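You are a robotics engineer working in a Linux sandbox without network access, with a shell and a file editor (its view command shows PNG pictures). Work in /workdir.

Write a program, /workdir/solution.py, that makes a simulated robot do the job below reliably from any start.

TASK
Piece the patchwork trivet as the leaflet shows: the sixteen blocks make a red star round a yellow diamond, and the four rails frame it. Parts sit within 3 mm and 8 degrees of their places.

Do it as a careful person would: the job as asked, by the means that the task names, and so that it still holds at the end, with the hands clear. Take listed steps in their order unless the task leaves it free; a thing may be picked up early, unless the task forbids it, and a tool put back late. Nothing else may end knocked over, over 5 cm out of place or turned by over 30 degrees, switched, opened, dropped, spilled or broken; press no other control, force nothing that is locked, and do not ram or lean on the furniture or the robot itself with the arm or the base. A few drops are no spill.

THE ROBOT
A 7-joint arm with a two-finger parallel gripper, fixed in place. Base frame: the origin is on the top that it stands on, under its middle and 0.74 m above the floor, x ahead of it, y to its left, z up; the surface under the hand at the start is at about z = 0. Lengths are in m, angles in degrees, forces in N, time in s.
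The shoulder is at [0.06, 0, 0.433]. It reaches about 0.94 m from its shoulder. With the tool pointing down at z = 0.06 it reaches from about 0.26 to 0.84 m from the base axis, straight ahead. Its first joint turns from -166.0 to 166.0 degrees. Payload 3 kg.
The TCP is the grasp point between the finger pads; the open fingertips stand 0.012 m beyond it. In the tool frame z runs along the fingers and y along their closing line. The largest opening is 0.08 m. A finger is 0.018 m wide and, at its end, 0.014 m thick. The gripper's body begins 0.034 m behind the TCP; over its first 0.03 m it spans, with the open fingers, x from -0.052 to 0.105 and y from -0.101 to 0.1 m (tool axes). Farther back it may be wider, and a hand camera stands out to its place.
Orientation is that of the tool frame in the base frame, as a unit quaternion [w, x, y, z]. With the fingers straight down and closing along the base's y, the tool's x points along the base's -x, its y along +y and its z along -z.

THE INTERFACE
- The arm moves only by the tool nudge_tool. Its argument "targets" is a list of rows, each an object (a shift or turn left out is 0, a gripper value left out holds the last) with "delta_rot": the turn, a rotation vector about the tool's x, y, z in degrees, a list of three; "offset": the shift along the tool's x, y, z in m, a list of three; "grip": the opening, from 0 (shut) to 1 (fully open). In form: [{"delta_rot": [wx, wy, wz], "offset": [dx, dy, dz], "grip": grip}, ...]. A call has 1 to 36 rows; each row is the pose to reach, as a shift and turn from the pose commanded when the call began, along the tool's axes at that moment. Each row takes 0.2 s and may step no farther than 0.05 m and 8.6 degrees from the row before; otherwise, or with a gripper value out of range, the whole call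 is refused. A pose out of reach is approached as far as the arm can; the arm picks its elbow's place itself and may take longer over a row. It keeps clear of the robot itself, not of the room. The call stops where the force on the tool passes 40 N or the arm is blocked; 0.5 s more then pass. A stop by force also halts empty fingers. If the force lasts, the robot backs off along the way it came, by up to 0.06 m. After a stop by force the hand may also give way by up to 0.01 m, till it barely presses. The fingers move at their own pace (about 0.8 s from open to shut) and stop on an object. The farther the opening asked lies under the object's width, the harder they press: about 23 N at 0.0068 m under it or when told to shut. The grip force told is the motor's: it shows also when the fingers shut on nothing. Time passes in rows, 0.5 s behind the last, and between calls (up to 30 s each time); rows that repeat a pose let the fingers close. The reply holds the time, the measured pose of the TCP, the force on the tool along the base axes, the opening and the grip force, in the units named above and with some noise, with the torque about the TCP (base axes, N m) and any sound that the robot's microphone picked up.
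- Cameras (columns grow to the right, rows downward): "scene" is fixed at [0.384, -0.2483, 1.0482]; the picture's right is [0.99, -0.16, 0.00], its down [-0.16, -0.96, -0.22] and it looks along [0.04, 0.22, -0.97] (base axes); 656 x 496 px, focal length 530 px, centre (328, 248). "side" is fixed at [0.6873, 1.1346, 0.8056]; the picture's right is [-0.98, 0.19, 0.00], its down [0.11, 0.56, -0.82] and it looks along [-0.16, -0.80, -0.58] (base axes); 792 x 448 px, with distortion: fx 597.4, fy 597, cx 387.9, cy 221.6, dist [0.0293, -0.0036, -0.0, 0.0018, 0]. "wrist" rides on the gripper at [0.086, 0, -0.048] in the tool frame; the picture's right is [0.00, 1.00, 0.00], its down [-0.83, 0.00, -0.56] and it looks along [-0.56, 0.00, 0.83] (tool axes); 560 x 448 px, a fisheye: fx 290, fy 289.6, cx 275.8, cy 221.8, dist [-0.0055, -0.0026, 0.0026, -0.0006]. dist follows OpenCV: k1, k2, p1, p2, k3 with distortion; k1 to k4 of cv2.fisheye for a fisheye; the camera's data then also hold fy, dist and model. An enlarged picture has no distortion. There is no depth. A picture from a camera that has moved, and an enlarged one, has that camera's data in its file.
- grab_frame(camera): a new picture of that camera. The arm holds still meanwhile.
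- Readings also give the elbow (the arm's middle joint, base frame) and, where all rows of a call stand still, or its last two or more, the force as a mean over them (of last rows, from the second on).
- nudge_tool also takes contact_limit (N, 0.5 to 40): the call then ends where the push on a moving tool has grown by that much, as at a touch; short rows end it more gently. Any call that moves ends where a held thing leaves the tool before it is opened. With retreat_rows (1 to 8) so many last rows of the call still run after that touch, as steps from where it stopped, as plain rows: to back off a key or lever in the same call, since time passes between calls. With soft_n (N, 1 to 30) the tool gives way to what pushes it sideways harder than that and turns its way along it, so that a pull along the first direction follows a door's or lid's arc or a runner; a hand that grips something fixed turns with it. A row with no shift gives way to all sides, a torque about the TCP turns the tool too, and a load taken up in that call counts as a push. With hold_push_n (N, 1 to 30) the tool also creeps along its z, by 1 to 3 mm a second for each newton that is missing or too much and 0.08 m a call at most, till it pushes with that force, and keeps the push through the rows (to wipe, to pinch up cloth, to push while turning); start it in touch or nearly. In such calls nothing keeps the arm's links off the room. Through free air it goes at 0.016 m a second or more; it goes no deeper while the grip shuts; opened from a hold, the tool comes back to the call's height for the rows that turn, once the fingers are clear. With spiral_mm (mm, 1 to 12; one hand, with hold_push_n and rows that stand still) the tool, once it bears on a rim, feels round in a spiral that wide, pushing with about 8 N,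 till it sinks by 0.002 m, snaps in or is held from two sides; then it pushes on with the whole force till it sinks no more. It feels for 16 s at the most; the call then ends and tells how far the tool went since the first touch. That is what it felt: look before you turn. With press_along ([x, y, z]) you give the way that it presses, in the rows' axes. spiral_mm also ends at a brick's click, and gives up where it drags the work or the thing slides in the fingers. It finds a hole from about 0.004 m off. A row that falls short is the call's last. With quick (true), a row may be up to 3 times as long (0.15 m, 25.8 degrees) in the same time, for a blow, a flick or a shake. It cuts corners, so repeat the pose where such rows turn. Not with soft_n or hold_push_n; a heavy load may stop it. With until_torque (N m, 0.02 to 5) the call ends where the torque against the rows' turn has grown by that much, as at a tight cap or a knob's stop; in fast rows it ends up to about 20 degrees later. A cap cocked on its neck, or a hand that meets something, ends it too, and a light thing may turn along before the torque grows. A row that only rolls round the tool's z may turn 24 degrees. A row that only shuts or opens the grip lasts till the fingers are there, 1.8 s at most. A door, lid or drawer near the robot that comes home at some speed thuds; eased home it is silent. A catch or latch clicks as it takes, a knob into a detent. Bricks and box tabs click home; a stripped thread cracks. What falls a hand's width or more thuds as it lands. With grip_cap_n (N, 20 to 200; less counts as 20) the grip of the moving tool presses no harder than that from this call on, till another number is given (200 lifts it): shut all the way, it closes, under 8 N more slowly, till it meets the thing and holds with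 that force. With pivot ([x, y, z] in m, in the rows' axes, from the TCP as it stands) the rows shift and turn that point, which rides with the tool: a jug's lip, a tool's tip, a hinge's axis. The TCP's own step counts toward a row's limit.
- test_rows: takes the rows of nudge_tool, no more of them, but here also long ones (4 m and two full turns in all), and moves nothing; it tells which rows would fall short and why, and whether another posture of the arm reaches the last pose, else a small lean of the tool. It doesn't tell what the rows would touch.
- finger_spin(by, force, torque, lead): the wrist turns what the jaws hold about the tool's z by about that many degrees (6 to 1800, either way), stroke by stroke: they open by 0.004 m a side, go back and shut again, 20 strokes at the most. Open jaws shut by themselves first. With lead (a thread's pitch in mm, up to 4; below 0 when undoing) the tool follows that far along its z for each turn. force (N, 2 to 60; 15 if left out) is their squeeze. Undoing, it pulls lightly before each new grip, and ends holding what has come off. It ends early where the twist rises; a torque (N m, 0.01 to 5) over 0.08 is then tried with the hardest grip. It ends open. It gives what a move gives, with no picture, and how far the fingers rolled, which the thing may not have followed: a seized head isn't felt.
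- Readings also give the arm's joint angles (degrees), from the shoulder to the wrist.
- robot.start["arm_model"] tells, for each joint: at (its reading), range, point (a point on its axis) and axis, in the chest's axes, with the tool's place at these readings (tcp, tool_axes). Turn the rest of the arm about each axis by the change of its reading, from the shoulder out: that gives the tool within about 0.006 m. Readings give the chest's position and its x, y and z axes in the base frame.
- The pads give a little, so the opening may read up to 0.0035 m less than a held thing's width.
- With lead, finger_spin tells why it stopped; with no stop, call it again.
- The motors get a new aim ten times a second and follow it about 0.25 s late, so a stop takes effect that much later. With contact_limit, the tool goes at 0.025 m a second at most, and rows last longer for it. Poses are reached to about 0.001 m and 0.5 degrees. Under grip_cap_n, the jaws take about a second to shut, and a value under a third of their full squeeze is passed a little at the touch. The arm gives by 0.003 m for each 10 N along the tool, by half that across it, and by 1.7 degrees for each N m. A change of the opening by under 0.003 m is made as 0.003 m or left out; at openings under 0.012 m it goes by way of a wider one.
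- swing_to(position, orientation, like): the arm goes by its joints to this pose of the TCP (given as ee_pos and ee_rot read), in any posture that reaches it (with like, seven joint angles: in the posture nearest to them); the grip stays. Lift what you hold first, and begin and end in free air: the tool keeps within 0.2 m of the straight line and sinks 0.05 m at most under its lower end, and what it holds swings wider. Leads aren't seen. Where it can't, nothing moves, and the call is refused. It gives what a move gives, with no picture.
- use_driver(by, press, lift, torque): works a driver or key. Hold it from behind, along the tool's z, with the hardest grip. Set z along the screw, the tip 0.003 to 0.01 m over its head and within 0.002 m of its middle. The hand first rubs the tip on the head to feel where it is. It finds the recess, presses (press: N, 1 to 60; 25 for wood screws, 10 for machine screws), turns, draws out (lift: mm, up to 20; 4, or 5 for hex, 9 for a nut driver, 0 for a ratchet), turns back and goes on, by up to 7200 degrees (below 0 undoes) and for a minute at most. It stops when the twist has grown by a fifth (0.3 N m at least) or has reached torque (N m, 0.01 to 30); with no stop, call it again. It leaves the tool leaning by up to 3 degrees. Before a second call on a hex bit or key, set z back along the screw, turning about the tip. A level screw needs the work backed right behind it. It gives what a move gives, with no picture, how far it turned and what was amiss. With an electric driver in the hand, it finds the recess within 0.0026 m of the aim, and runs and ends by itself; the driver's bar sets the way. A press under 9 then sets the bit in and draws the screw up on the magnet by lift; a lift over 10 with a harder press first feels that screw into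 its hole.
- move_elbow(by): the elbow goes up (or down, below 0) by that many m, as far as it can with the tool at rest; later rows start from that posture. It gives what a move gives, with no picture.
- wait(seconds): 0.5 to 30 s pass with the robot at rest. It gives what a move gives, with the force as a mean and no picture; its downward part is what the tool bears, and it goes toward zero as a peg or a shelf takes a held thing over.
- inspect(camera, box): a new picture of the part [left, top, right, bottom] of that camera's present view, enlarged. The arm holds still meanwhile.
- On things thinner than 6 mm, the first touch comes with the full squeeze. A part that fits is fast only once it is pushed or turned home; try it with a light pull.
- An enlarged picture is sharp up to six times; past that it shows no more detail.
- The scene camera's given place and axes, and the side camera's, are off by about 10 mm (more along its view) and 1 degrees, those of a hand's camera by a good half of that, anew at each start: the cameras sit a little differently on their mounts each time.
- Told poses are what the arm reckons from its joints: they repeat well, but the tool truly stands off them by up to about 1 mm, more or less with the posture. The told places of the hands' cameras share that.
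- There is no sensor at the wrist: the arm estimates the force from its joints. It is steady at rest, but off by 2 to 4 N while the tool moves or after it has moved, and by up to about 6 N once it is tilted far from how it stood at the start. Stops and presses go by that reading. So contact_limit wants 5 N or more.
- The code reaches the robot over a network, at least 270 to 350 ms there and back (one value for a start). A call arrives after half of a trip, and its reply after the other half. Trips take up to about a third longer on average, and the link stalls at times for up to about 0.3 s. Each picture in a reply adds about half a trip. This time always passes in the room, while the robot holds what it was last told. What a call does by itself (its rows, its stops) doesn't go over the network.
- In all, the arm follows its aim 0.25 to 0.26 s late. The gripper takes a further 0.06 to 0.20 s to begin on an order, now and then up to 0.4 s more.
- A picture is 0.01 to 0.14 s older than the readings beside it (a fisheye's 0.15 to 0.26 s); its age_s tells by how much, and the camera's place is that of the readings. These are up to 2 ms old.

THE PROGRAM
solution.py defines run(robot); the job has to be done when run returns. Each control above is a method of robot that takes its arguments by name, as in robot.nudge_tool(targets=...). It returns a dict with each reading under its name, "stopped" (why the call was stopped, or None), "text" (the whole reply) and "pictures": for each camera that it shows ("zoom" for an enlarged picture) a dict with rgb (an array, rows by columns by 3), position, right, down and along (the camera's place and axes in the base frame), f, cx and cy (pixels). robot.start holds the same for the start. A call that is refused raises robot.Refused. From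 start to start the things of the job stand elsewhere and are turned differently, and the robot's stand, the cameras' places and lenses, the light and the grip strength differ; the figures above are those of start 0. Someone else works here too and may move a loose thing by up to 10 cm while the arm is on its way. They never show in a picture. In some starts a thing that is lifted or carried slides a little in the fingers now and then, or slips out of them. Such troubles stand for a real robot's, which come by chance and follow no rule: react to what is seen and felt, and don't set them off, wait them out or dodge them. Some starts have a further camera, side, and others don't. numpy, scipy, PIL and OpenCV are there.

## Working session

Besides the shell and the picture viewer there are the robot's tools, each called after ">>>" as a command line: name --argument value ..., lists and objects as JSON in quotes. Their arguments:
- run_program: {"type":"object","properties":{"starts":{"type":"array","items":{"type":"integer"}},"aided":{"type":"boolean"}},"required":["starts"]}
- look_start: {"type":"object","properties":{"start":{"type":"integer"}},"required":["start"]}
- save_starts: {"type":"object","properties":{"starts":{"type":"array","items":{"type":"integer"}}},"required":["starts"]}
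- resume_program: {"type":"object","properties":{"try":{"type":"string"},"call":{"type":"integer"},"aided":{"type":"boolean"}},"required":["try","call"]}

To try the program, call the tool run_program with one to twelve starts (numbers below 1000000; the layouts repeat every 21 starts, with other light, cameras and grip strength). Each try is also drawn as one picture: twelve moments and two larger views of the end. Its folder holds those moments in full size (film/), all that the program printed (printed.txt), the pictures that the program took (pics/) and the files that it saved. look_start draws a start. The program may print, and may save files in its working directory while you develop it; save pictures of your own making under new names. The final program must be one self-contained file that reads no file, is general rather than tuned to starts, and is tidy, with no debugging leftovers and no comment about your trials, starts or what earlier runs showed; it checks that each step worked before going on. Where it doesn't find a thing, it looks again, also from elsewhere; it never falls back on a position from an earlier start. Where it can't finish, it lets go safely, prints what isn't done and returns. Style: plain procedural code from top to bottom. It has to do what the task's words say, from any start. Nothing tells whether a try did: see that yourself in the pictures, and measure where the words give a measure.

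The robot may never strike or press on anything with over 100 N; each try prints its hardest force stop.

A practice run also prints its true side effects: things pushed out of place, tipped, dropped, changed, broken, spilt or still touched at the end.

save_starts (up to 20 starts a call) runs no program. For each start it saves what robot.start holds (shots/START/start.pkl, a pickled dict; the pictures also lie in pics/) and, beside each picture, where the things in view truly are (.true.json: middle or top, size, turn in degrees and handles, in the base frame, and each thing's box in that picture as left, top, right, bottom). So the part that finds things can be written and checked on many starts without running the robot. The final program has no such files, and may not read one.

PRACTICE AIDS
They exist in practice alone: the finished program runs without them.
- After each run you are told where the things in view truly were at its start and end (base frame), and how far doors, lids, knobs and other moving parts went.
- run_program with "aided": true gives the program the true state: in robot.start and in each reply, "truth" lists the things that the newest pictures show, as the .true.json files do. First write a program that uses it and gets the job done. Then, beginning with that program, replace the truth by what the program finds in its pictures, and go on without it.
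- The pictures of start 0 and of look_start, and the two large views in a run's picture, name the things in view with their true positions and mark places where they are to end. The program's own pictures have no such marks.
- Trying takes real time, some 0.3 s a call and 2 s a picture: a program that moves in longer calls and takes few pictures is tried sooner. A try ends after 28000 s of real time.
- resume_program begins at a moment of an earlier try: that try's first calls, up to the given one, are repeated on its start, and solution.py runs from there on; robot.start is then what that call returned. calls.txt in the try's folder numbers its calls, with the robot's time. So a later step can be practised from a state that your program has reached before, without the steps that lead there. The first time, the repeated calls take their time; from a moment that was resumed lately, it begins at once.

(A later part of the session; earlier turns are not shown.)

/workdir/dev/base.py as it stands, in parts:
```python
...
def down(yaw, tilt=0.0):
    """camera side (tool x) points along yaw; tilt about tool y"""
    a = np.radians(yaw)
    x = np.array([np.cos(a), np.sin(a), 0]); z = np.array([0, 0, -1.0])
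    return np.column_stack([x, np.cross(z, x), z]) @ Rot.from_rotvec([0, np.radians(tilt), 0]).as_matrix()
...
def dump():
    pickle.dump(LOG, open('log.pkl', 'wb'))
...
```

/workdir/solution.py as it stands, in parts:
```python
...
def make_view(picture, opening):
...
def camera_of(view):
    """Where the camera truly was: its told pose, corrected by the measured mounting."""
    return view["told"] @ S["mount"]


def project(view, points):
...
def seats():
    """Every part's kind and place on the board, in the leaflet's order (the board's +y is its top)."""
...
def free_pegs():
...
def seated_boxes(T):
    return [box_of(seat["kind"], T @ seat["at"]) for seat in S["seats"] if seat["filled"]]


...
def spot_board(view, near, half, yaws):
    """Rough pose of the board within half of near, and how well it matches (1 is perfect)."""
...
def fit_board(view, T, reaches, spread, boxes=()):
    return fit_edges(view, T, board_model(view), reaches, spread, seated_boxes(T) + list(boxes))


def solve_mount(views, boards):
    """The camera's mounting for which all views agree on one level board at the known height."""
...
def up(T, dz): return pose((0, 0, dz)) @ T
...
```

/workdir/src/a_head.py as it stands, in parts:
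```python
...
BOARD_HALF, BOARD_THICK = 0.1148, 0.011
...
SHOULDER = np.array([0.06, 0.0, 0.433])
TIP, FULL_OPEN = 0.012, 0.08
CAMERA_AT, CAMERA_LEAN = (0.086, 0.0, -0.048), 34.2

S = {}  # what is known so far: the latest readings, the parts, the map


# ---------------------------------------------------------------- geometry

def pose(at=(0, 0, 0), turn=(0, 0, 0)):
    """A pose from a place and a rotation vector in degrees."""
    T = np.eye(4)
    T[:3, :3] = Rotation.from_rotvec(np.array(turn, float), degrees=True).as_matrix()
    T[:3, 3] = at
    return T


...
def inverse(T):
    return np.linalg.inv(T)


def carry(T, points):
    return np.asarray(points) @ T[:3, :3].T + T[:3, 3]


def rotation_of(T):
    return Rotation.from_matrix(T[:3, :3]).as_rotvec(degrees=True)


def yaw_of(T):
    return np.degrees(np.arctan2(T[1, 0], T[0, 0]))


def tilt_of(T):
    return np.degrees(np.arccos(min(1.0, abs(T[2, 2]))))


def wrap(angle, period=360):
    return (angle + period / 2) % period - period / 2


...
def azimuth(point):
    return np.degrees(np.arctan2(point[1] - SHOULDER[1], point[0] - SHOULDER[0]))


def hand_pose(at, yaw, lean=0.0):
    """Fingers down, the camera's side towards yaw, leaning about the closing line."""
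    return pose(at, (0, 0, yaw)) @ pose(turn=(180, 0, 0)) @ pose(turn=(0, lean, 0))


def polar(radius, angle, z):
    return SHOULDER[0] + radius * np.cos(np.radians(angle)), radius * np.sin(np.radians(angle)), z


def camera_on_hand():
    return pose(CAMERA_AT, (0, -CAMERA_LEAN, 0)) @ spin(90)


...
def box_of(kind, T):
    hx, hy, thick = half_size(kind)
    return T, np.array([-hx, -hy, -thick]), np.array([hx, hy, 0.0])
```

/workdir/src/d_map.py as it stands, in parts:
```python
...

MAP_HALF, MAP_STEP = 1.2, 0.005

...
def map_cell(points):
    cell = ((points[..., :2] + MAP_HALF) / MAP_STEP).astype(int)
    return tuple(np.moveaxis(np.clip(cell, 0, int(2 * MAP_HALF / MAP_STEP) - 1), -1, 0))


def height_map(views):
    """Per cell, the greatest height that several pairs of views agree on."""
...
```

View /workdir/tmp/a.png

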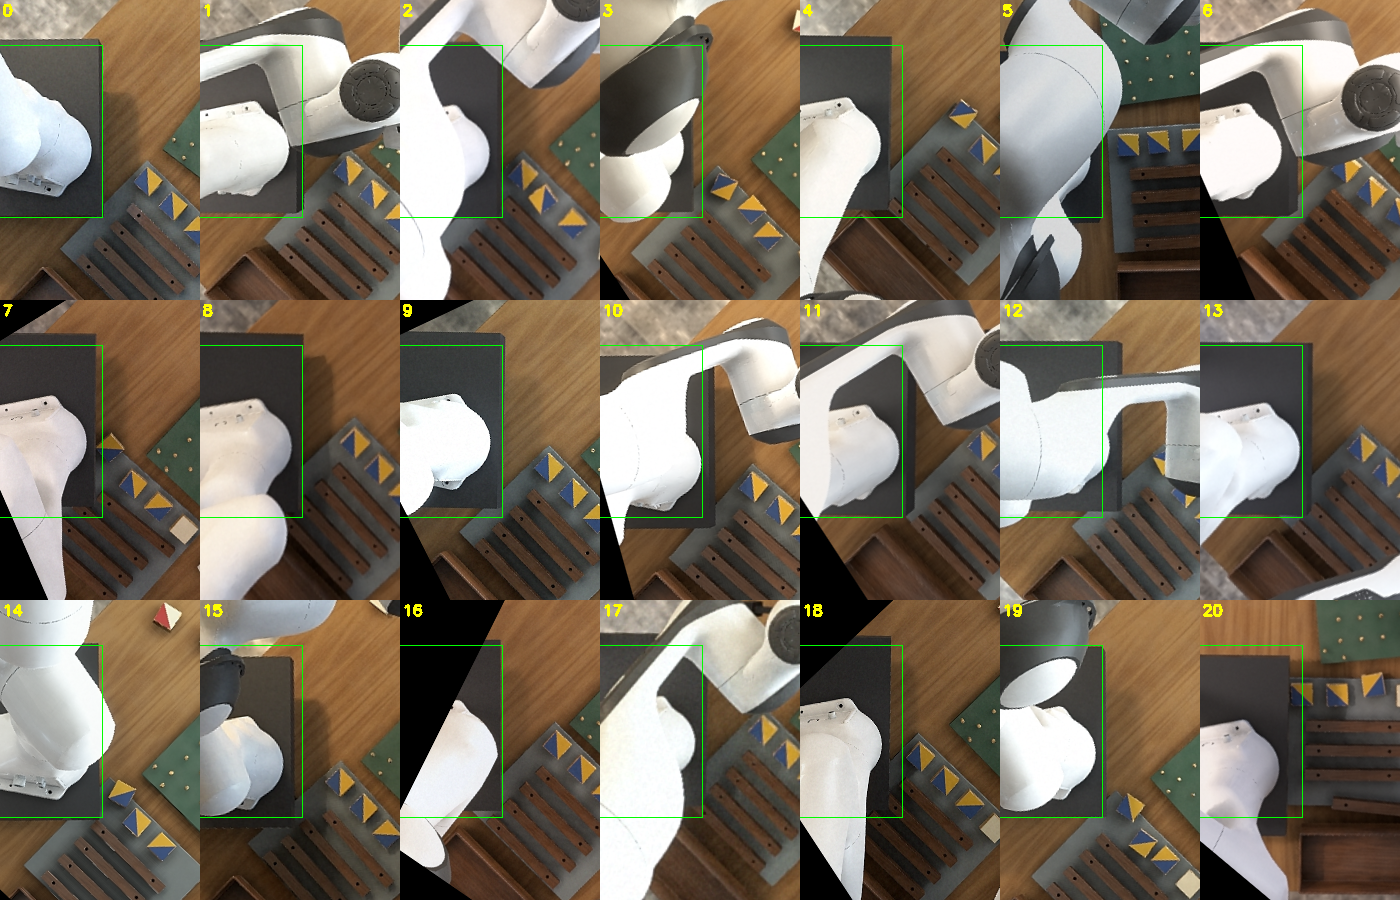

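```bash
cd /workdir; python - <<'E'
s=open('src/a_head.py').read()
s=s.replace('''CAMERA_AT, CAMERA_LEAN = (0.086, 0.0, -0.048), 34.2
''','''CAMERA_AT, CAMERA_LEAN = (0.086, 0.0, -0.048), 34.2
HAND_BOXES = (((-0.021, -0.102, -0.11), (0.021, 0.102, -0.035)), ((0.075, -0.015, -0.087), (0.108, 0.015, -0.047)),
              ((0.03, -0.007, -0.095), (0.07, 0.007, -0.066)), ((-0.053, -0.025, -0.085), (-0.027, 0.025, -0.045)))
PLATE = (-0.2, -0.135, 0.074), (0.155, 0.215, 0.103)  # the arm stands on it, and it overhangs the table
COLUMN_RADIUS = 0.075
''')
s=s.replace('''def carry(T, points):
    return np.asarray(points) @ T[:3, :3].T + T[:3, 3]
''','''def raised(T, height):
    return pose((0, 0, height)) @ T


def carry(T, points):
    return np.asarray(points) @ T[:3, :3].T + T[:3, 3]


def carry_all(poses, points):
    """Points (P, 3) or (N, P, 3) carried by each of N poses."""
    return points @ poses[:, :3, :3].transpose(0, 2, 1) + poses[:, None, :3, 3]
''')
s=s.replace('''    return np.degrees(np.arctan2(T[1, 0], T[0, 0]))''','''    return np.degrees(np.arctan2(T[..., 1, 0], T[..., 0, 0]))''')
s=s.replace('''    return np.degrees(np.arctan2(point[1] - SHOULDER[1], point[0] - SHOULDER[0]))
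''','''    return np.degrees(np.arctan2(point[..., 1] - SHOULDER[1], point[..., 0] - SHOULDER[0]))


def radius_of(point):
    return np.linalg.norm(point[..., :2] - SHOULDER[:2], axis=-1)
''')
s+='''def box_points(low, high, step):
    """Points on a box's surface."""
    ticks = [np.linspace(a, b, int(np.ceil((b - a) / step - 1e-6)) + 1) for a, b in zip(low, high)]
    grid = np.stack(np.meshgrid(*ticks), -1).reshape(-1, 3)
    return grid[(np.isclose(grid, low) | np.isclose(grid, high)).any(1)]


def box_distance(points, T, low, high):
    local = (points - T[:3, 3]) @ T[:3, :3]
    gap = np.maximum(low - local, local - high)
    return np.linalg.norm(np.maximum(gap, 0), axis=-1) + np.minimum(gap.max(-1), 0)


'''
open('src/a_head.py','w').write(s)
s=open('src/e_parts.py').read()
open('src/e_parts.py','w').write(s.rstrip()+'\n\n\n')
E
cat >> src/d_map.py <<'E'
def build_map(views):
    """Keep the heights, and a grid of distances to everything that is taller than the parts."""
    heights = height_map(views)
    ticks = (np.arange(len(heights)) + 0.5) * MAP_STEP - MAP_HALF
    x, y = np.meshgrid(ticks, ticks, indexing="ij")
    heights[(x < PLATE[1][0] + 0.03) & (y > PLATE[0][1] - 0.03) & (y < PLATE[1][1] + 0.03)] = -1
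    tall = ndimage.binary_opening(heights > LOW_TOP, np.ones((2, 2)))
    patches, _ = ndimage.label(tall)
    tall &= np.bincount(patches.ravel())[patches] > 30
    tops = np.where(tall, heights, 0)
    towering = ndimage.binary_opening(tops > 0.18, np.ones((3, 3)))
    tops[(heights == -1) & (ndimage.distance_transform_edt(~towering) * MAP_STEP < 0.07)] = 0.32
    corner = np.array(map_cell(S["board"][:3, 3])) - GRID_CELLS // 2
    corner = np.clip(corner, 0, len(heights) - GRID_CELLS)
    tops = tops[corner[0]:corner[0] + GRID_CELLS, corner[1]:corner[1] + GRID_CELLS]
    solid = np.minimum(tops, 0.33)[..., None] > (np.arange(84) + 0.5) * MAP_STEP
    distance = ndimage.distance_transform_edt(~solid).astype(np.float32) - 0.5
    distance[solid] = 0.5 - ndimage.distance_transform_cdt(solid, "chessboard")[solid]
    S.update(heights=heights, distances=distance * MAP_STEP, grid_origin=np.append(corner * MAP_STEP - MAP_HALF, 0) + MAP_STEP / 2)


def tall_distance(points):
    if "distances" not in S:
        return points[..., 2] - UNSEEN_TOP
    cells = np.moveaxis((points - S["grid_origin"]) / MAP_STEP, -1, 0)
    above = np.maximum(points[..., 2] - S["distances"].shape[2] * MAP_STEP, 0)
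    return ndimage.map_coordinates(S["distances"], cells, order=1, mode="nearest") + above


def in_sight(eye, point):
    """Whether nothing tall, nor the robot's stand, is between the eye and the point."""
    line = point + (eye - point) * np.linspace(0.06, 1, 40)[:, None]
    return min(tall_distance(line).min() + 0.004, stand_distance(line).min()) > 0


E
sed -i 's/^MAP_HALF, MAP_STEP = 1.2, 0.005/MAP_HALF, MAP_STEP, GRID_CELLS = 1.2, 0.005, 260\nLOW_TOP, UNSEEN_TOP = 0.036, 0.31  # the parts stay under the first; all else is taken to reach the second until mapped/' src/d_map.py
cat > src/f_arm.py <<'E'
# ---------------------------------------------------------------- the arm's kinematics

def load_arm(start):
    model, chest = start["arm_model"], np.array(start["chest position"])
    points, axes = np.array(model["point"]) + chest, np.array(model["axis"])
    axes /= np.linalg.norm(axes, axis=1, keepdims=True)
    twists = np.zeros((7, 4, 4))
    for twist, point, axis in zip(twists, points, axes):
        twist[:3, :3], twist[:3, 3] = np.cross(np.eye(3), axis), np.cross(point, axis)
    tool = pose(model["tcp"] + chest)
    tool[:3, :3] = Rotation.from_matrix(np.transpose(model["tool_axes"])).as_matrix()
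    wrist, forearm, across = points[4], -axes[4], axes[5]
    balls = [(4, wrist + forearm * a + across * b, r) for a, b, r in (
        (0, 0, 0.056), (0, 0.075, 0.058), (0.08, 0.09, 0.046), (0.16, 0.07, 0.05), (0.24, 0.01, 0.06), (0.33, 0, 0.062))]
    balls += [(6, carry(tool, at), r) for *at, r in (
        (0, 0, -0.14, 0.047), (0, 0, -0.2, 0.047), (0, 0, -0.255, 0.047), (0.03, -0.06, -0.135, 0.034))]
    S["arm"] = {"points": points, "axes": axes, "twists": twists, "tool": tool, "balls": balls,
                "at": np.array(model["at"]), "limits": np.transpose(model["range"])}


def chain(joints):
    """For joint angles (N, 7): how each link has moved from the model's posture, and the hand's pose."""
    arm, T, links = S["arm"], np.eye(4), []
    for twist, angle in zip(arm["twists"], np.radians(joints - arm["at"]).T[..., None, None]):
        T = T @ (np.eye(4) + np.sin(angle) * twist + (1 - np.cos(angle)) * (twist @ twist))
        links.append(T)
    return links, T @ arm["tool"]


def solve_arm(hands, joints, elbow_up=False):
    """Joint angles near the given ones that reach the poses and keep off the limits, and which of them do."""
    arm = S["arm"]
    low, high = arm["limits"] + [[8], [-8]]
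    upright = np.array([0, 0, 2e-5, 0, 0, 0, 0])
    for step in range(30):
        links, reached = chain(joints)
        turn = Rotation.from_matrix(hands[:, :3, :3] @ reached[:, :3, :3].transpose(0, 2, 1)).as_rotvec()
        error = np.hstack([hands[:, :3, 3] - reached[:, :3, 3], 0.3 * turn])
        axes = np.stack([T[:, :3, :3] @ axis for T, axis in zip(links, arm["axes"])], 1)
        points = np.stack([T[:, :3, :3] @ point + T[:, :3, 3] for T, point in zip(links, arm["points"])], 1)
        slopes = np.concatenate([np.cross(axes, reached[:, None, :3, 3] - points), 0.3 * axes], 2)
        excess = np.radians(np.clip(joints, low, high) - joints)
        pull = upright * (elbow_up and step < 22)
        weight = 0.02 * (excess != 0) + pull + (2e-3 if step < 8 else 1e-4)
        wish = slopes @ error[..., None] + (0.02 * excess - pull * np.radians(joints))[..., None]
        change = np.linalg.solve(slopes @ slopes.transpose(0, 2, 1) + weight[..., None] * np.eye(7), wish)[..., 0]
        joints = joints + np.degrees(change) / np.maximum(1, np.abs(change).max(1, keepdims=True) / 0.4)
    return joints, (np.abs(error).max(1) < 0.001) & (np.abs(excess).max(1) < 0.06)


def first_guesses(hands):
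    """Postures to solve from: the plain one, with the last joint wound either way, and the wrist flipped either way."""
    angle, guesses = azimuth(hands[:, :3, 3]), []
    for aside, flip, wound in ((0, 0, 20), (0, 0, -110), (20, 145, -45), (-20, -145, -45)):
        last = wrap(angle + aside + 180 - yaw_of(hands) - flip - wound / 2 + 22) + wound / 2 - 22
        guesses.append(np.column_stack(np.broadcast_arrays(angle + aside, 30, 0, 135, flip, 20, last)))
    return np.array(guesses, float)


# ---------------------------------------------------------------- room round the hand

BODY_POINTS = np.vstack([box_points(low, high, 0.019) for low, high in HAND_BOXES])
FINGER_POINTS = np.vstack([box_points((-0.009, 0, -0.009), (0.009, 0.0145, TIP), 0.009),
                           box_points((-0.0105, 0.01, -0.034), (0.0105, 0.027, -0.017), 0.018)])


def part_points(kind, T):
    return carry(T, box_points(*box_of(kind, T)[1:], 0.015))


def stand_distance(points):
    return np.minimum(box_distance(points, np.eye(4), *np.array(PLATE)),
                      np.hypot(radius_of(points), np.maximum(points[..., 2] - SHOULDER[2], 0)) - COLUMN_RADIUS)


def board_boxes(board):
    boxes = [(board, np.array([-BOARD_HALF, -BOARD_HALF, -BOARD_THICK]), np.array([BOARD_HALF, BOARD_HALF, 0]))]
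    for (x, y), (radius, height, _) in free_pegs():
        r = radius + 0.001
        boxes.append((board @ pose((x, y, 0)), np.array([-r, -r, 0]), np.array([r, r, height])))
    return boxes + seated_boxes(board)


def loose_boxes(but=None):
    boxes = (box_of(part["kind"], part["at"]) for part in S["parts"] if part is not but)
    return [(T, low - 0.0015, high + 0.0015) for T, low, high in boxes]


def low_distance(points, boxes):
    """Distance from each point to the nearest of the boxes, where it is under 0.03."""
    flat = points.reshape(-1, 3)
    distance = np.full(len(flat), 0.03)
    index = np.flatnonzero(flat[:, 2] < 0.085)
    x, y = flat[index, 0], flat[index, 1]
    for T, low, high in boxes:
        reach = np.linalg.norm(low) + 0.03
        near = index[(abs(x - T[0, 3]) < reach) & (abs(y - T[1, 3]) < reach)]
        if len(near):
            distance[near] = np.minimum(distance[near], box_distance(flat[near], T, low, high))
    return distance.reshape(points.shape[:-1])


def hand_room(hands, opening, load=None, touching=False, target=None, board=None):
    """Spare room round the hand's body with its load, and round the fingers, for each pose.

    load holds points of the carried part in the hand's frame; when touching, it may rest on low things.
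    target is the loose part that the fingers go for.
    """
    boxes = board_boxes(S["board"] if board is None else board) if "board" in S else []
    others = boxes + loose_boxes(target)
    wary = 0.0 if S["calibrated"] else 0.015
    points = carry_all(hands, BODY_POINTS)
    body = np.minimum.reduce([low_distance(points, boxes + loose_boxes()) - 0.004, points[..., 2] - 0.012,
                              tall_distance(points) - 0.007 - wary, stand_distance(points) - 0.004]).min(1)
    if load is not None:
        points = carry_all(hands, load)
        body = np.minimum(body, np.minimum(tall_distance(points) + 0.006 * touching, stand_distance(points) - 0.003).min(1))
        if not touching:
            body = np.minimum(body, np.minimum(low_distance(points, others), points[..., 2] - 0.008).min(1) - 0.004)
    finger = FINGER_POINTS + np.reshape(opening, (-1, 1, 1)) * (0, 0.5, 0)
    points = carry_all(hands, np.concatenate([finger, finger * (1, -1, 1)], 1))
    fingers = np.minimum.reduce([low_distance(points, others), points[..., 2],
                                 tall_distance(points) + 0.003 - wary, stand_distance(points) - 0.004]).min(1)
    return body, fingers


def arm_room(joints):
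    links, _ = chain(joints)
    room = np.inf
    for link, centre, radius in S["arm"]["balls"]:
        points = links[link][:, :3, :3] @ centre + links[link][:, :3, 3]
        room = np.minimum(room, np.minimum(tall_distance(points) - 0.012, stand_distance(points)) - radius)
    return room


def rate_ways(ways, opening, load=None, target=None, board=None):
    """How awkward each way is (inf if it cannot be done), and the joint angles at its start.

    A way is a few hand poses joined by straight moves, from free air down to the work.
    """
    ways = np.asarray(ways)
    count = len(ways)
    opening = np.broadcast_to(opening, count)
    load = None if load is None else np.broadcast_to(load, (count, *load.shape[-2:]))
    body, fingers, alive = np.full(count, np.inf), np.full(count, np.inf), np.arange(count)
    cost, start = np.full(count, np.inf), np.zeros((count, 7))
    for k in reversed(range(ways.shape[1])):
        room = hand_room(ways[alive, k], opening[alive], None if load is None else load[alive], k > 0, target, board)
        body[alive], fingers[alive] = np.minimum(body[alive], room[0]), np.minimum(fingers[alive], room[1])
        alive = alive[(body[alive] > 0) & (fingers[alive] > 0)]
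        if not len(alive):
            return cost, start
    guesses = first_guesses(ways[alive, -1])
    tiled = np.tile(ways[alive], (len(guesses), 1, 1, 1))
    joints, good = solve_arm(tiled[:, -1], guesses.reshape(-1, 7), elbow_up=True)
    room = arm_room(joints)
    for k in reversed(range(ways.shape[1] - 1)):
        before = joints
        joints, reached = solve_arm(tiled[:, k], joints)
        good &= reached & (np.abs(joints - before).max(1) < 30)
        room = np.minimum(room, arm_room(joints))
    margin = np.abs(joints[:, None] - S["arm"]["limits"]).min((1, 2))
    posture = np.abs(joints[:, 2]) / 25 + np.abs(joints[:, 4]) / 100 + np.clip(1 - margin / 20, 0, 1) + np.clip(1 - room / 0.02, 0, 1)
    posture = np.where(good & (room > 0), posture, np.inf).reshape(len(guesses), -1)
    start[alive] = joints.reshape(len(guesses), -1, 7)[posture.argmin(0), np.arange(len(alive))]
    cost[alive] = posture.min(0) + np.clip(1 - body[alive] / 0.015, 0, 1) + np.clip(1 - fingers[alive] / 0.005, 0, 1)
    return cost, start


# ---------------------------------------------------------------- moving

def note(reply):
    """Keep a reply's readings, in the frame that the hand camera's places are told in. Returns why it stopped."""
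    w, x, y, z = reply["ee_rot"]
    hand = pose(reply["ee_pos"] + S["shift"])
    hand[:3, :3] = Rotation.from_quat([x, y, z, w]).as_matrix()
    S.update(hand=hand, joints=np.array(reply["joint angles"]), opening=reply["grip_width"])
    return reply["stopped"]


def rows_through(goals, step):
    rows, last = [], np.eye(4)
    for goal in inverse(S["hand"]) @ goals:
        leg = inverse(last) @ goal
        count = int(max(np.linalg.norm(leg[:3, 3]) / step, np.linalg.norm(rotation_of(leg)) / 6)) + 1
        for share in np.arange(1, count + 1) / count:
            T = last @ pose(leg[:3, 3] * share, rotation_of(leg) * share)
            rows.append({"offset": T[:3, 3].tolist(), "delta_rot": rotation_of(T).tolist()})
        last = goal
    return rows


def move(*goals, step=0.02, **options):
    """Straight moves through the goals. Returns why the arm stopped short, if it did."""
    return note(S["robot"].nudge_tool(targets=rows_through(goals, step), **options))


def feel(goal, force=7):
    """A slow straight move that ends at a touch."""
    return move(goal, step=0.005, contact_limit=force)


def set_grip(opening):
    note(S["robot"].nudge_tool(targets=[{"grip": float(np.clip(opening / FULL_OPEN, 0, 1))}]))


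def held_points():
    return part_points(S["held"]["kind"], S["held"]["at"]) if S["held"] else None


def room_along(postures):
    """Least spare room while the joints go straight from each posture to the next."""
    steps = [np.linspace(a, b, int((np.abs(b - a) * (1, 1, 1, 1, 0.5, 0.5, 0.25)).max()) + 2) for a, b in zip(postures, postures[1:])]
    joints = np.vstack(steps)
    body, fingers = hand_room(chain(joints)[1], S["opening"], held_points())
    return min(body.min(), fingers.min() - 0.004, arm_room(joints).min())


def route(start, end, rise, middle, timing):
    """Postures from start to end on which the hand keeps its height.

    It may rise on the way, keep to a middle radius, and turn early or late (timing under or over 1).
    """
    a, b = chain(np.array([start, end]))[1][:, :3, 3]
    radii = radius_of(np.array([a, b]))
    legs = int(max(np.ptp(radii) / 0.15, abs(end[0] - start[0]) / 50, np.abs(end - start)[2:6].max() / 60)) + 1
    shares = np.linspace(0, 1, max(legs, 3 if middle or timing != 1 else 1) + 1)
    shares = shares if rise else shares[1:-1]
    if not len(shares):
        return [start, end]
    joints = start + (end - start) * shares[:, None]
    joints[:, 6] = start[6] + (end[6] - start[6]) * shares ** timing
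    hands = chain(joints)[1]
    for hand, share in zip(hands, shares):
        radius = middle if middle and 0 < share < 1 else radii[0] + share * (radii[1] - radii[0])
        hand[:3, 3] = polar(radius, azimuth(hand[:3, 3]), a[2] + share * (b[2] - a[2]) + rise)
    return [start, *solve_arm(hands, joints)[0], end]


def travel(goal, joints):
    """Go through free air to the goal in the given posture, as low as there is room for."""
    start = S["joints"]
    wanted = min(room_along([start, start]) - 0.002, room_along([joints, joints]) - 0.002, 0.006)
    routes = (route(start, joints, rise, middle, timing) for rise in (0, 0.025, 0.06, 0.12, 0.2, 0.3)
              for middle in (None, 0.42, 0.32) for timing in (1, 4, 0.25))
    postures = next((r for r in routes if room_along(r) > wanted), None)
    if postures is None:
        raise RuntimeError("no free route")
    for posture, hand in zip(postures[1:], [*chain(np.array(postures))[1][1:-1], goal]):
        x, y, z, w = Rotation.from_matrix(hand[:3, :3]).as_quat().tolist()
        stopped = note(S["robot"].swing_to(position=(hand[:3, 3] - S["shift"]).tolist(), orientation=[w, x, y, z], like=posture.tolist()))
        if stopped:
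            raise RuntimeError(stopped)


def look(point=None, half=None):
    """A picture from the hand camera: all of it, or enlarged to what lies within half of the point."""
    if point is None:
        picture = S["robot"].grab_frame(camera="wrist")["pictures"]["wrist"]
    else:
        lens = dict(S["lens"], told=S["hand"] @ camera_on_hand())
        rows, columns = lens["rgb"].shape[:2]
        centre = np.clip(project(lens, np.array(point)), 20, (columns - 20, rows - 20))
        span = max(47, lens["focal"][0] * np.arctan2(half, np.linalg.norm(camera_of(lens)[:3, 3] - point)))
        box = np.clip([centre - span, centre + span], 0, (columns, rows)).astype(int).ravel().tolist()
        picture = S["robot"].inspect(camera="wrist", box=box)["pictures"]["zoom"]
    view = make_view(picture, S["opening"])
    S["shift"] = S["shift"] + 0.15 * (view["hand"][:3, 3] - S["hand"][:3, 3])
    S["hand"] = view["hand"]
    return view


def viewing_pose(point, yaw, lean, distance):
    """The hand pose whose camera looks straight at the point."""
    hand = hand_pose((0, 0, 0), yaw, lean)
    return pose(point - carry(hand @ camera_on_hand(), (0, 0, distance))) @ hand


def go_to_best(hands, costs):
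    """Travel to the handiest of the poses that the arm can get to. Returns whether it did."""
    awkward, joints = rate_ways(np.array(hands)[:, None], S["opening"], held_points())
    total = awkward + costs + np.abs(joints - S["joints"]).max(1) / 200
    for index in np.argsort(total)[:4]:
        if np.isfinite(total[index]):
            try:
                travel(hands[index], joints[index])
                return True
            except (RuntimeError, S["robot"].Refused):
                continue
    return False


E
cat > src/g_survey.py <<'E'
# ---------------------------------------------------------------- getting to know the table

SWEEP_RADIUS, SWEEP_HEIGHT = 0.47, 0.36


def sweep_to(angle):
    """Go to a high pose at this azimuth, the camera looking almost straight down."""
    hand = hand_pose(polar(SWEEP_RADIUS, angle, SWEEP_HEIGHT), angle + 270, 25)
    if not go_to_best([hand], 0):
        raise RuntimeError("cannot get above the table")


def find_board_roughly():
    """Find the board in the scene camera's picture or else from above; the arm ends high up."""
    move(raised(S["hand"], max(0.0, SWEEP_HEIGHT - S["hand"][2, 3])), step=0.04)
    view = make_view(S["robot"].grab_frame(camera="scene")["pictures"]["scene"], 0)
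    view["usable"] = np.ones(view["rgb"].shape[:2], np.uint8)
    board, score = spot_board(view, (0.4, 0.05), 0.4, range(0, 90, 6))
    for angle in (10, 50, -30, 90, -70):
        if score > 0.65:
            return board
        sweep_to(angle)
        board, score = spot_board(look(), S["hand"][:2, 3], 0.3, range(0, 90, 6))
    raise RuntimeError("the board is nowhere to be seen")


def sweep(middle):
    """Overlapping views from above, along an arc across the board's azimuth."""
    angles = middle + np.arange(-70, 61, 10)
    views = []
    for angle in angles if azimuth(S["hand"][:3, 3]) < middle else angles[::-1]:
        sweep_to(angle)
        views.append(look())
    return views


def best_board(views, near):
    """The board's pose from the one of the views that is closest to it."""
    view = min(views, key=lambda v: np.linalg.norm(v["told"][:2, 3] - near[:2, 3]))
    board, _ = spot_board(view, near[:2, 3], 0.1, range(0, 90, 3))
    return levelled(fit_board(view, board, (0.008, 0.004, 0.003), (0.01, 0.01, 0.01, 1, 1, 4))[0], S["level"])


def levelled(T, z):
    return pose((T[0, 3], T[1, 3], z), (0, 0, yaw_of(T)))


def touch_height(point, depth, force=7):
    """Feel down with the shut fingers from just above the point; the height at which they meet something."""
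    hand = S["hand"].copy()
    below = -carry(hand, [(-0.009, 0, TIP), (0.009, 0, TIP)])[:, 2].min() + hand[2, 3]
    hand[:3, 3] = point + (0, 0, below)
    if move(raised(hand, 0.012)) or not feel(raised(hand, -depth), force):
        return None
    return S["hand"][2, 3] - below


def calibrate():
    """Measure how the camera sits on the hand, from views of the board and a touch on it."""
    centre, views, boards = S["board"][:3, 3].copy(), [], []
    for turn, aside, distance in ((270, 0.06, 0.2), (350, 0, 0.24), (270, -0.07, 0.28), (180, 0.07, 0.24), (100, 0, 0.24), (180, -0.06, 0.18)):
        choices = [(change, farther) for change in (0, -15, 15, -30) for farther in (0, 0.05, 0.1, 0.18)]
        hands = [viewing_pose(centre, azimuth(centre) + turn + change, 0, distance + farther) @ pose((0, aside, 0)) for change, farther in choices]
        if go_to_best(hands, np.array([abs(change) / 20 + farther * 10 for change, farther in choices])):
            view = look(centre, 0.14)
            board, _ = spot_board(view, centre, 0.03, yaw_of(S["board"]) + np.arange(-4, 5, 2))
            board, share, _ = fit_board(view, board, (0.006, 0.003, 0.002, 0.0015), (0.01, 0.01, 0.01, 2, 2, 3))
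            if share > 0.55:
                views.append(view)
                boards.append(board)
    if len(views) < 3:
        raise RuntimeError("too few clear views of the board")
    mount, S["board"], _ = solve_mount(views, boards)
    centre = S["board"][:3, 3]
    set_grip(0)
    if go_to_best([hand_pose(centre + (0, 0, 0.07), yaw_of(S["board"]) + turn) for turn in range(0, 360, 90)], 0):
        height = touch_height(centre, 0.006)
        move(raised(S["hand"], 0.06))
        if height is not None and abs(height - S["level"]) < 0.005:
            S["level"] = height
            mount, S["board"], _ = solve_mount(views, boards)
    S.update(mount=mount, calibrated=True)


def begin(robot):
    start = robot.start
    lens = make_view(start["pictures"]["wrist"], start["grip_width"])
    S.clear()
    S.update(robot=robot, lens=lens, shift=lens["hand"][:3, 3] - start["ee_pos"], mount=np.eye(4), calibrated=False,
             level=BOARD_THICK, seats=seats(), parts=[], held=None)
    load_arm(start)
    note(start)


def survey():
    board = find_board_roughly()
    views = sweep(azimuth(board[:3, 3]))
    S["board"] = best_board(views, board)
    build_map(views)
    calibrate()
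    for view in views:
        view.pop("usable")
    build_map(views)
    return views


E
cat > dev/shim.py <<'E'


# ---- development shim
import pickle as _pk, time as _tm, traceback as _tb
np.set_printoptions(precision=1, suppress=True, linewidth=170)
_OUT = open('out.txt', 'w'); _LOG = []; _T0 = _tm.time()
def say(*a): print('%4.0f|%5.0f' % (_tm.time() - _T0, S.get('clock', 0)), *a, file=_OUT, flush=True)
def _p(T): return '(%.1f %.1f %.1f y%.1f t%.1f)' % (*(T[:3, 3] * 1000), yaw_of(T), tilt_of(T))
_note, _look, _travel = note, look, travel
def note(reply):
    r = _note(reply); S['clock'] = reply['clock']; S['force'] = reply['ft_force']
    if r and 'by as much as was asked' not in r: say('STOPPED', r[:200], _p(S['hand']), reply['ft_force'])
    if reply.get('sound'): say('SOUND', reply['sound'])
    return r
def _state():
    import copy
    return copy.deepcopy({k: S[k] for k in ('mount', 'level', 'seats', 'parts', 'held', 'board', 'calibrated', 'joints', 'hand', 'opening', 'shift') if k in S})
def look(*a):
    v = _look(*a); v['n'] = len(_LOG)
    _LOG.append(None)
    with open('views.pkl', 'ab') as f:
        _pk.dump(dict(view={k: (cv2.imencode('.png', x)[1] if k == 'rgb' else x) for k, x in v.items()}, args=a, state=_state(), by=_tb.extract_stack()[-2].name), f)
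    return v
def travel(goal, joints):
    t = _tm.time()
    try: _travel(goal, joints)
    except Exception as e:
        say('travel failed', e, _p(goal), joints.round()); raise
    if np.abs(S['joints'] - joints).max() > 6: say('posture differs', joints.round(), S['joints'].round())
E
cat > dev/e8.py <<'E'
def run(robot):
    begin(robot)
    views = survey()
    say('mount', S['mount'][:3, 3] * 1000, rotation_of(S['mount']) * 10, 'board', _p(S['board']), 'shift', S['shift'] * 1000)
    _pk.dump(dict(_state(), heights=S['heights'].astype(np.float16)), open('state.pkl', 'wb'))
    for P, yaw, lean in (((.155, -.135, .09), -40, -10), ((.155, .0, .05), 0, -25)):
        if go_to_best([viewing_pose(np.array(P), yaw + d, lean, .3) for d in (0, -15, 15, -30)], 0): look(np.array(P), .2)
E
cat > build.sh <<'E'
#!/bin/bash
cd /workdir; cat src/[a-z]_*.py > solution.py
for n in "$@"; do cat dev/$n.py >> solution.py; done
python -m pyflakes solution.py 2>/dev/null; python -c "import ast;ast.parse(open('solution.py').read())"
E
./build.sh shim e8; python - <<'E'
import pickle,time
exec(''.join(open(f).read() for f in sorted(__import__('glob').glob('src/[a-z]_*.py'))))
np.set_printoptions(precision=1,suppress=True,linewidth=200)
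s=pickle.load(open('shots/0/start.pkl','rb'))
class R: start=s
begin(R)
print(chain(S['joints'][None])[1][0]*1000)
S['distances']=np.ones((2,2,2)); S['grid_origin']=np.zeros(3)
H=np.array([hand_pose(polar(r,10,z),10+y,l) for r,z,l in ((.47,.36,25),(.4,.05,0),(.2,.05,0),(.76,.03,0)) for y in (0,30,45,60,180,270)])
t=time.time(); c,q=rate_ways(H[:,None],.08); print(time.time()-t)
for a,b in zip(c,q): print(round(a,2),b)
E
```

```text
[[-1000.     -0.5    -1.2   476.6]
 [   -0.5  1000.     -1.5   249.6]
 [    1.2    -1.5 -1000.    337.4]
 [    0.      0.      0.   1000. ]]
0.018165111541748047
0.11 [  10.   -14.7   -0.   156.3    0.    13.5 -180.1]
2.49 [-24.6 -16.5  35.1 150.5  48.3  28.9 111. ]
0.63 [  5.7 -12.8   1.9 149.   37.2  31.8 102.7]
0.43 [  3.6 -10.9   1.6 145.4  36.7  40.4  87.8]
0.0 [ 10.    6.2  -0.  118.9  -0.   79.9  -0. ]
0.36 [ 18.9  -5.5  -1.3 136.8 -30.4  56.2 -63.6]
0.0 [  10.    35.    -0.   147.8   -0.    -2.9 -180. ]
0.75 [   8.5   35.1   -0.9  147.6  -11.3   -2.7 -201. ]
0.96 [ 14.5  35.4   1.6 146.3  29.9  -1.9 111. ]
0.75 [ 11.4  35.1   0.9 147.6  11.2  -2.7 111. ]
0.0 [ 10.   35.   -0.  147.8  -0.   -2.9  -0. ]
0.0 [ 10.   35.   -0.  147.8  -0.   -2.9 -90. ]
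2.23 [ 32.7  34.4  -8.2 154.4 151.7   9.7  44. ]
2.23 [ 32.7  34.4  -8.2 154.4 151.7   9.7  14. ]
3.07 [ 32.7  34.4  -8.2 154.4 151.7   9.7  -1. ]
inf [0. 0. 0. 0. 0. 0. 0.]
inf [0. 0. 0. 0. 0. 0. 0.]
inf [0. 0. 0. 0. 0. 0. 0.]
0.0 [  10.    77.1    0.    53.4   -0.    49.5 -180. ]
1.63 [  -0.9   79.1   19.6   52.6  -24.9   51.7 -201. ]
inf [ 37.9  91.6 -58.2  52.9  71.3  63.8 113.2]
1.63 [ 20.8  79.1 -19.5  52.6  24.8  51.7 111. ]
0.0 [10.  77.1  0.  53.4 -0.  49.5 -0. ]
0.0 [ 10.   77.1   0.   53.4  -0.   49.5 -90. ]
```

>>> run_program --starts '[0]'

```text
start 0: the program ran to its end; ended at 83 s after 56 calls; force stops 0; side effects: none; picture: runs/013_start0/film.png
truly, at the start (base frame, m): trivet backboard middle [0.421, 0.043, 0.013], turned 52.0 degrees; cream quilt block middle [0.741, 0.249, 0.015], turned 134.0 degrees; red and cream quilt block middle [0.431, 0.301, 0.007], turned -129.0 degrees; red and cream quilt block middle [0.688, 0.302, 0.015], turned 135.0 degrees; cream quilt block middle [0.567, 0.182, 0.015], turned -132.0 degrees; red and cream quilt block middle [0.734, 0.136, 0.015], turned -44.0 degrees; blue and yellow quilt block middle [0.283, -0.102, 0.015], turned -42.0 degrees; blue and yellow quilt block middle [0.794, 0.196, 0.015], turned 133.0 degrees; red and cream quilt block middle [0.628, 0.242, 0.015], turned 46.0 degrees; red and cream quilt block middle [0.681, 0.189, 0.015], turned 42.0 degrees; blue and yellow quilt block middle [0.336, -0.155, 0.015], turned 45.0 degrees; blue and yellow quilt block middle [0.23, -0.049, 0.015], turned -43.0 degrees; red and cream quilt block middle [0.684, 0.048, 0.015], turned -76.0 degrees; cream quilt block middle [0.437, -0.196, 0.013], turned -41.0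 degrees; red and cream quilt block middle [0.612, -0.018, 0.007], turned -19.0 degrees; red and cream quilt block middle [0.487, 0.389, 0.007], turned 9.0 degrees
truly, at the end (base frame, m): trivet backboard middle [0.421, 0.043, 0.013], turned 52.0 degrees; cream quilt block middle [0.741, 0.249, 0.015], turned 134.0 degrees; red and cream quilt block middle [0.431, 0.301, 0.007], turned -129.0 degrees; red and cream quilt block middle [0.688, 0.302, 0.015], turned 135.0 degrees; cream quilt block middle [0.567, 0.182, 0.015], turned -132.0 degrees; red and cream quilt block middle [0.734, 0.136, 0.015], turned -44.0 degrees; blue and yellow quilt block middle [0.283, -0.102, 0.015], turned -42.0 degrees; blue and yellow quilt block middle [0.794, 0.196, 0.015], turned 133.0 degrees; red and cream quilt block middle [0.628, 0.242, 0.015], turned 46.0 degrees; red and cream quilt block middle [0.681, 0.189, 0.015], turned 42.0 degrees; blue and yellow quilt block middle [0.336, -0.155, 0.015], turned 45.0 degrees; blue and yellow quilt block middle [0.23, -0.049, 0.015], turned -43.0 degrees; red and cream quilt block middle [0.684, 0.048, 0.015], turned -76.0 degrees; cream quilt block middle [0.437, -0.196, 0.013], turned -41.0 degrees; red and cream quilt block middle [0.612, -0.018, 0.007], turned -19.0 degrees; red and cream quilt block middle [0.487, 0.389, 0.007], turned 9.0 degrees
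```

```bash
cd /workdir; cat runs/013_start0/out.txt; ls runs/013_start0 runs/013_start0/pics | head -70 | tr '\n' ' '; cut -c1-90 runs/013_start0/calls.txt | awk 'NR%6==0'
```

```text
   4|    5 posture differs [ 76.  -6.  -1. 137. -30.  56. -64.] [ 69.  -6.   6. 137. -30.  56. -64.]
  10|   11 posture differs [ 46.  -6.  -1. 137. -30.  56. -64.] [ 52.  -6.  -7. 137. -31.  57. -63.]
  27|   29 posture differs [-44.  -5.  -1. 137. -30.  56. -64.] [-37.  -6.  -8. 137. -31.  57. -63.]
  62|   66 mount [ 0.7  4.5 -2. ] [ 1.4 -1.   0.7] board (420.5 42.6 11.1 y52.4 t0.0) shift [ 0.9 -0.8  0.1]
runs/013_start0: calls.txt film film.png out.txt pics printed.txt solution.py state.pkl views.pkl  runs/013_start0/pics: 000_scene.json 000_scene.png 000_side.json 000_side.png 000_wrist.json 000_wrist.png 002_scene.json 002_scene.png 004_wrist.json 004_wrist.png 007_wrist.json 007_wrist.png 009_wrist.json 009_wrist.png 011_wrist.json 011_wrist.png 014_wrist.json 014_wrist.png 016_wrist.json 016_wrist.png 018_wrist.json 018_wrist.png 021_wrist.json 021_wrist.png 023_wrist.json 023_wrist.png 025_wrist.json 025_wrist.png 028_wrist.json 028_wrist.png 030_wrist.json 030_wrist.png 032_wrist.json 032_wrist.png 035_wrist.json 035_wrist.png 039_zoom.json 039_zoom.png 041_zoom.json 041_zoom.png 044_zoom.json 044_zoom.png 046_zoom.json 046_zoom.png 049_zoom.json 049_zoom.png 051_zoom.json 051_zoom.png 063_zoom.json 063_zoom.png 069_zoom.json 069_zoom.png 6 7.0 s grab_frame
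12 13.7 s grab_frame
18 19.3 s grab_frame
24 25.8 s grab_frame
30 31.5 s grab_frame
36 44.6 s swing_to
42 56.2 s swing_to
48 66.0 s nudge_tool
54 79.5 s swing_to
```

```bash
cd /workdir; cat > dev/lib.py <<'E'
import pickle,time,sys,json,glob
sys.path.insert(0,'/workdir')
exec(''.join(open(f).read() for f in sorted(glob.glob('/workdir/src/[a-z]_*.py'))))
np.set_printoptions(precision=1,suppress=True,linewidth=200)
def _p(T): return '(%.1f %.1f %.1f y%.1f t%.1f)' % (*(T[:3, 3] * 1000), yaw_of(T), tilt_of(T))
def views_of(run):
    out=[]
    with open(glob.glob(f'/workdir/runs/{run}*/views.pkl')[0],'rb') as f:
        while True:
            try: e=pickle.load(f)
            except EOFError: return out
            out.append(e)
def load(e,state=True):
    v=dict(e['view']); v['rgb']=cv2.imdecode(v['rgb'],1)
    if state: S.update(e['state'])
    return v
def start(st):
    class R:
        start=pickle.load(open(f'/workdir/shots/{st%21}/start.pkl','rb'))
        Refused=KeyError
    begin(R)
def truth(st):
    T={}
    for f in glob.glob(f'/workdir/shots/{st%21}/pics/*.true.json'):
        for t in json.load(open(f))['things']: T[tuple(t['centre'])]=t
    return list(T.values())
def dots(im,v,P,c=(0,255,0),r=1):
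    for u in project(v,P):
        if np.abs(u).max()<5000: cv2.circle(im,(int(round(u[0]*8)),int(round(u[1]*8))),r*6,c,-1,cv2.LINE_AA,3)
def wire(im,v,T,low,high,c=(0,255,0)):
    P=box_points(low,high,.002); P=P[(np.isclose(P,low)|np.isclose(P,high)).sum(1)>1]
    dots(im,v,carry(T,P),c)
def show(ims,cols=3,name='a'):
    h=max(i.shape[0] for i in ims); w=max(i.shape[1] for i in ims)
    ims=[np.pad(i,((0,h-i.shape[0]),(0,w-i.shape[1]),(0,0))) for i in ims]+[np.zeros((h,w,3),np.uint8)]*(-len(ims)%cols)
    cv2.imwrite(f'/workdir/tmp/{name}.png',np.vstack([np.hstack(ims[i:i+cols]) for i in range(0,len(ims),cols)])[...,::-1])
E
cat > dev/t14.py <<'E'
exec(open('dev/lib.py').read())
E_=views_of('013'); ims=[]
for e in E_[-2:]:
    v=load(e); im=(255*(v['rgb']/255.)**.6).astype(np.uint8); wire(im,v,np.eye(4),np.array([0.0,-.135,.074]),np.array(PLATE[1]))
    a=np.linspace(0,6.28,100); dots(im,v,np.column_stack([.06+.08*np.cos(a),.08*np.sin(a),0*a]),(255,0,0)); ims.append(im)
H=pickle.load(open('runs/013_start0/state.pkl','rb'))['heights'].astype(float)[210:450,130:370]
im=cv2.applyColorMap((np.clip(H/.3,0,1)**.5*255).astype(np.uint8),cv2.COLORMAP_TURBO)[...,::-1].copy(); im[H==-1]=0
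ims.append(cv2.resize(im,(560,560),interpolation=0)); show(ims)
E
python dev/t14.py
```

```text
(no output)
```

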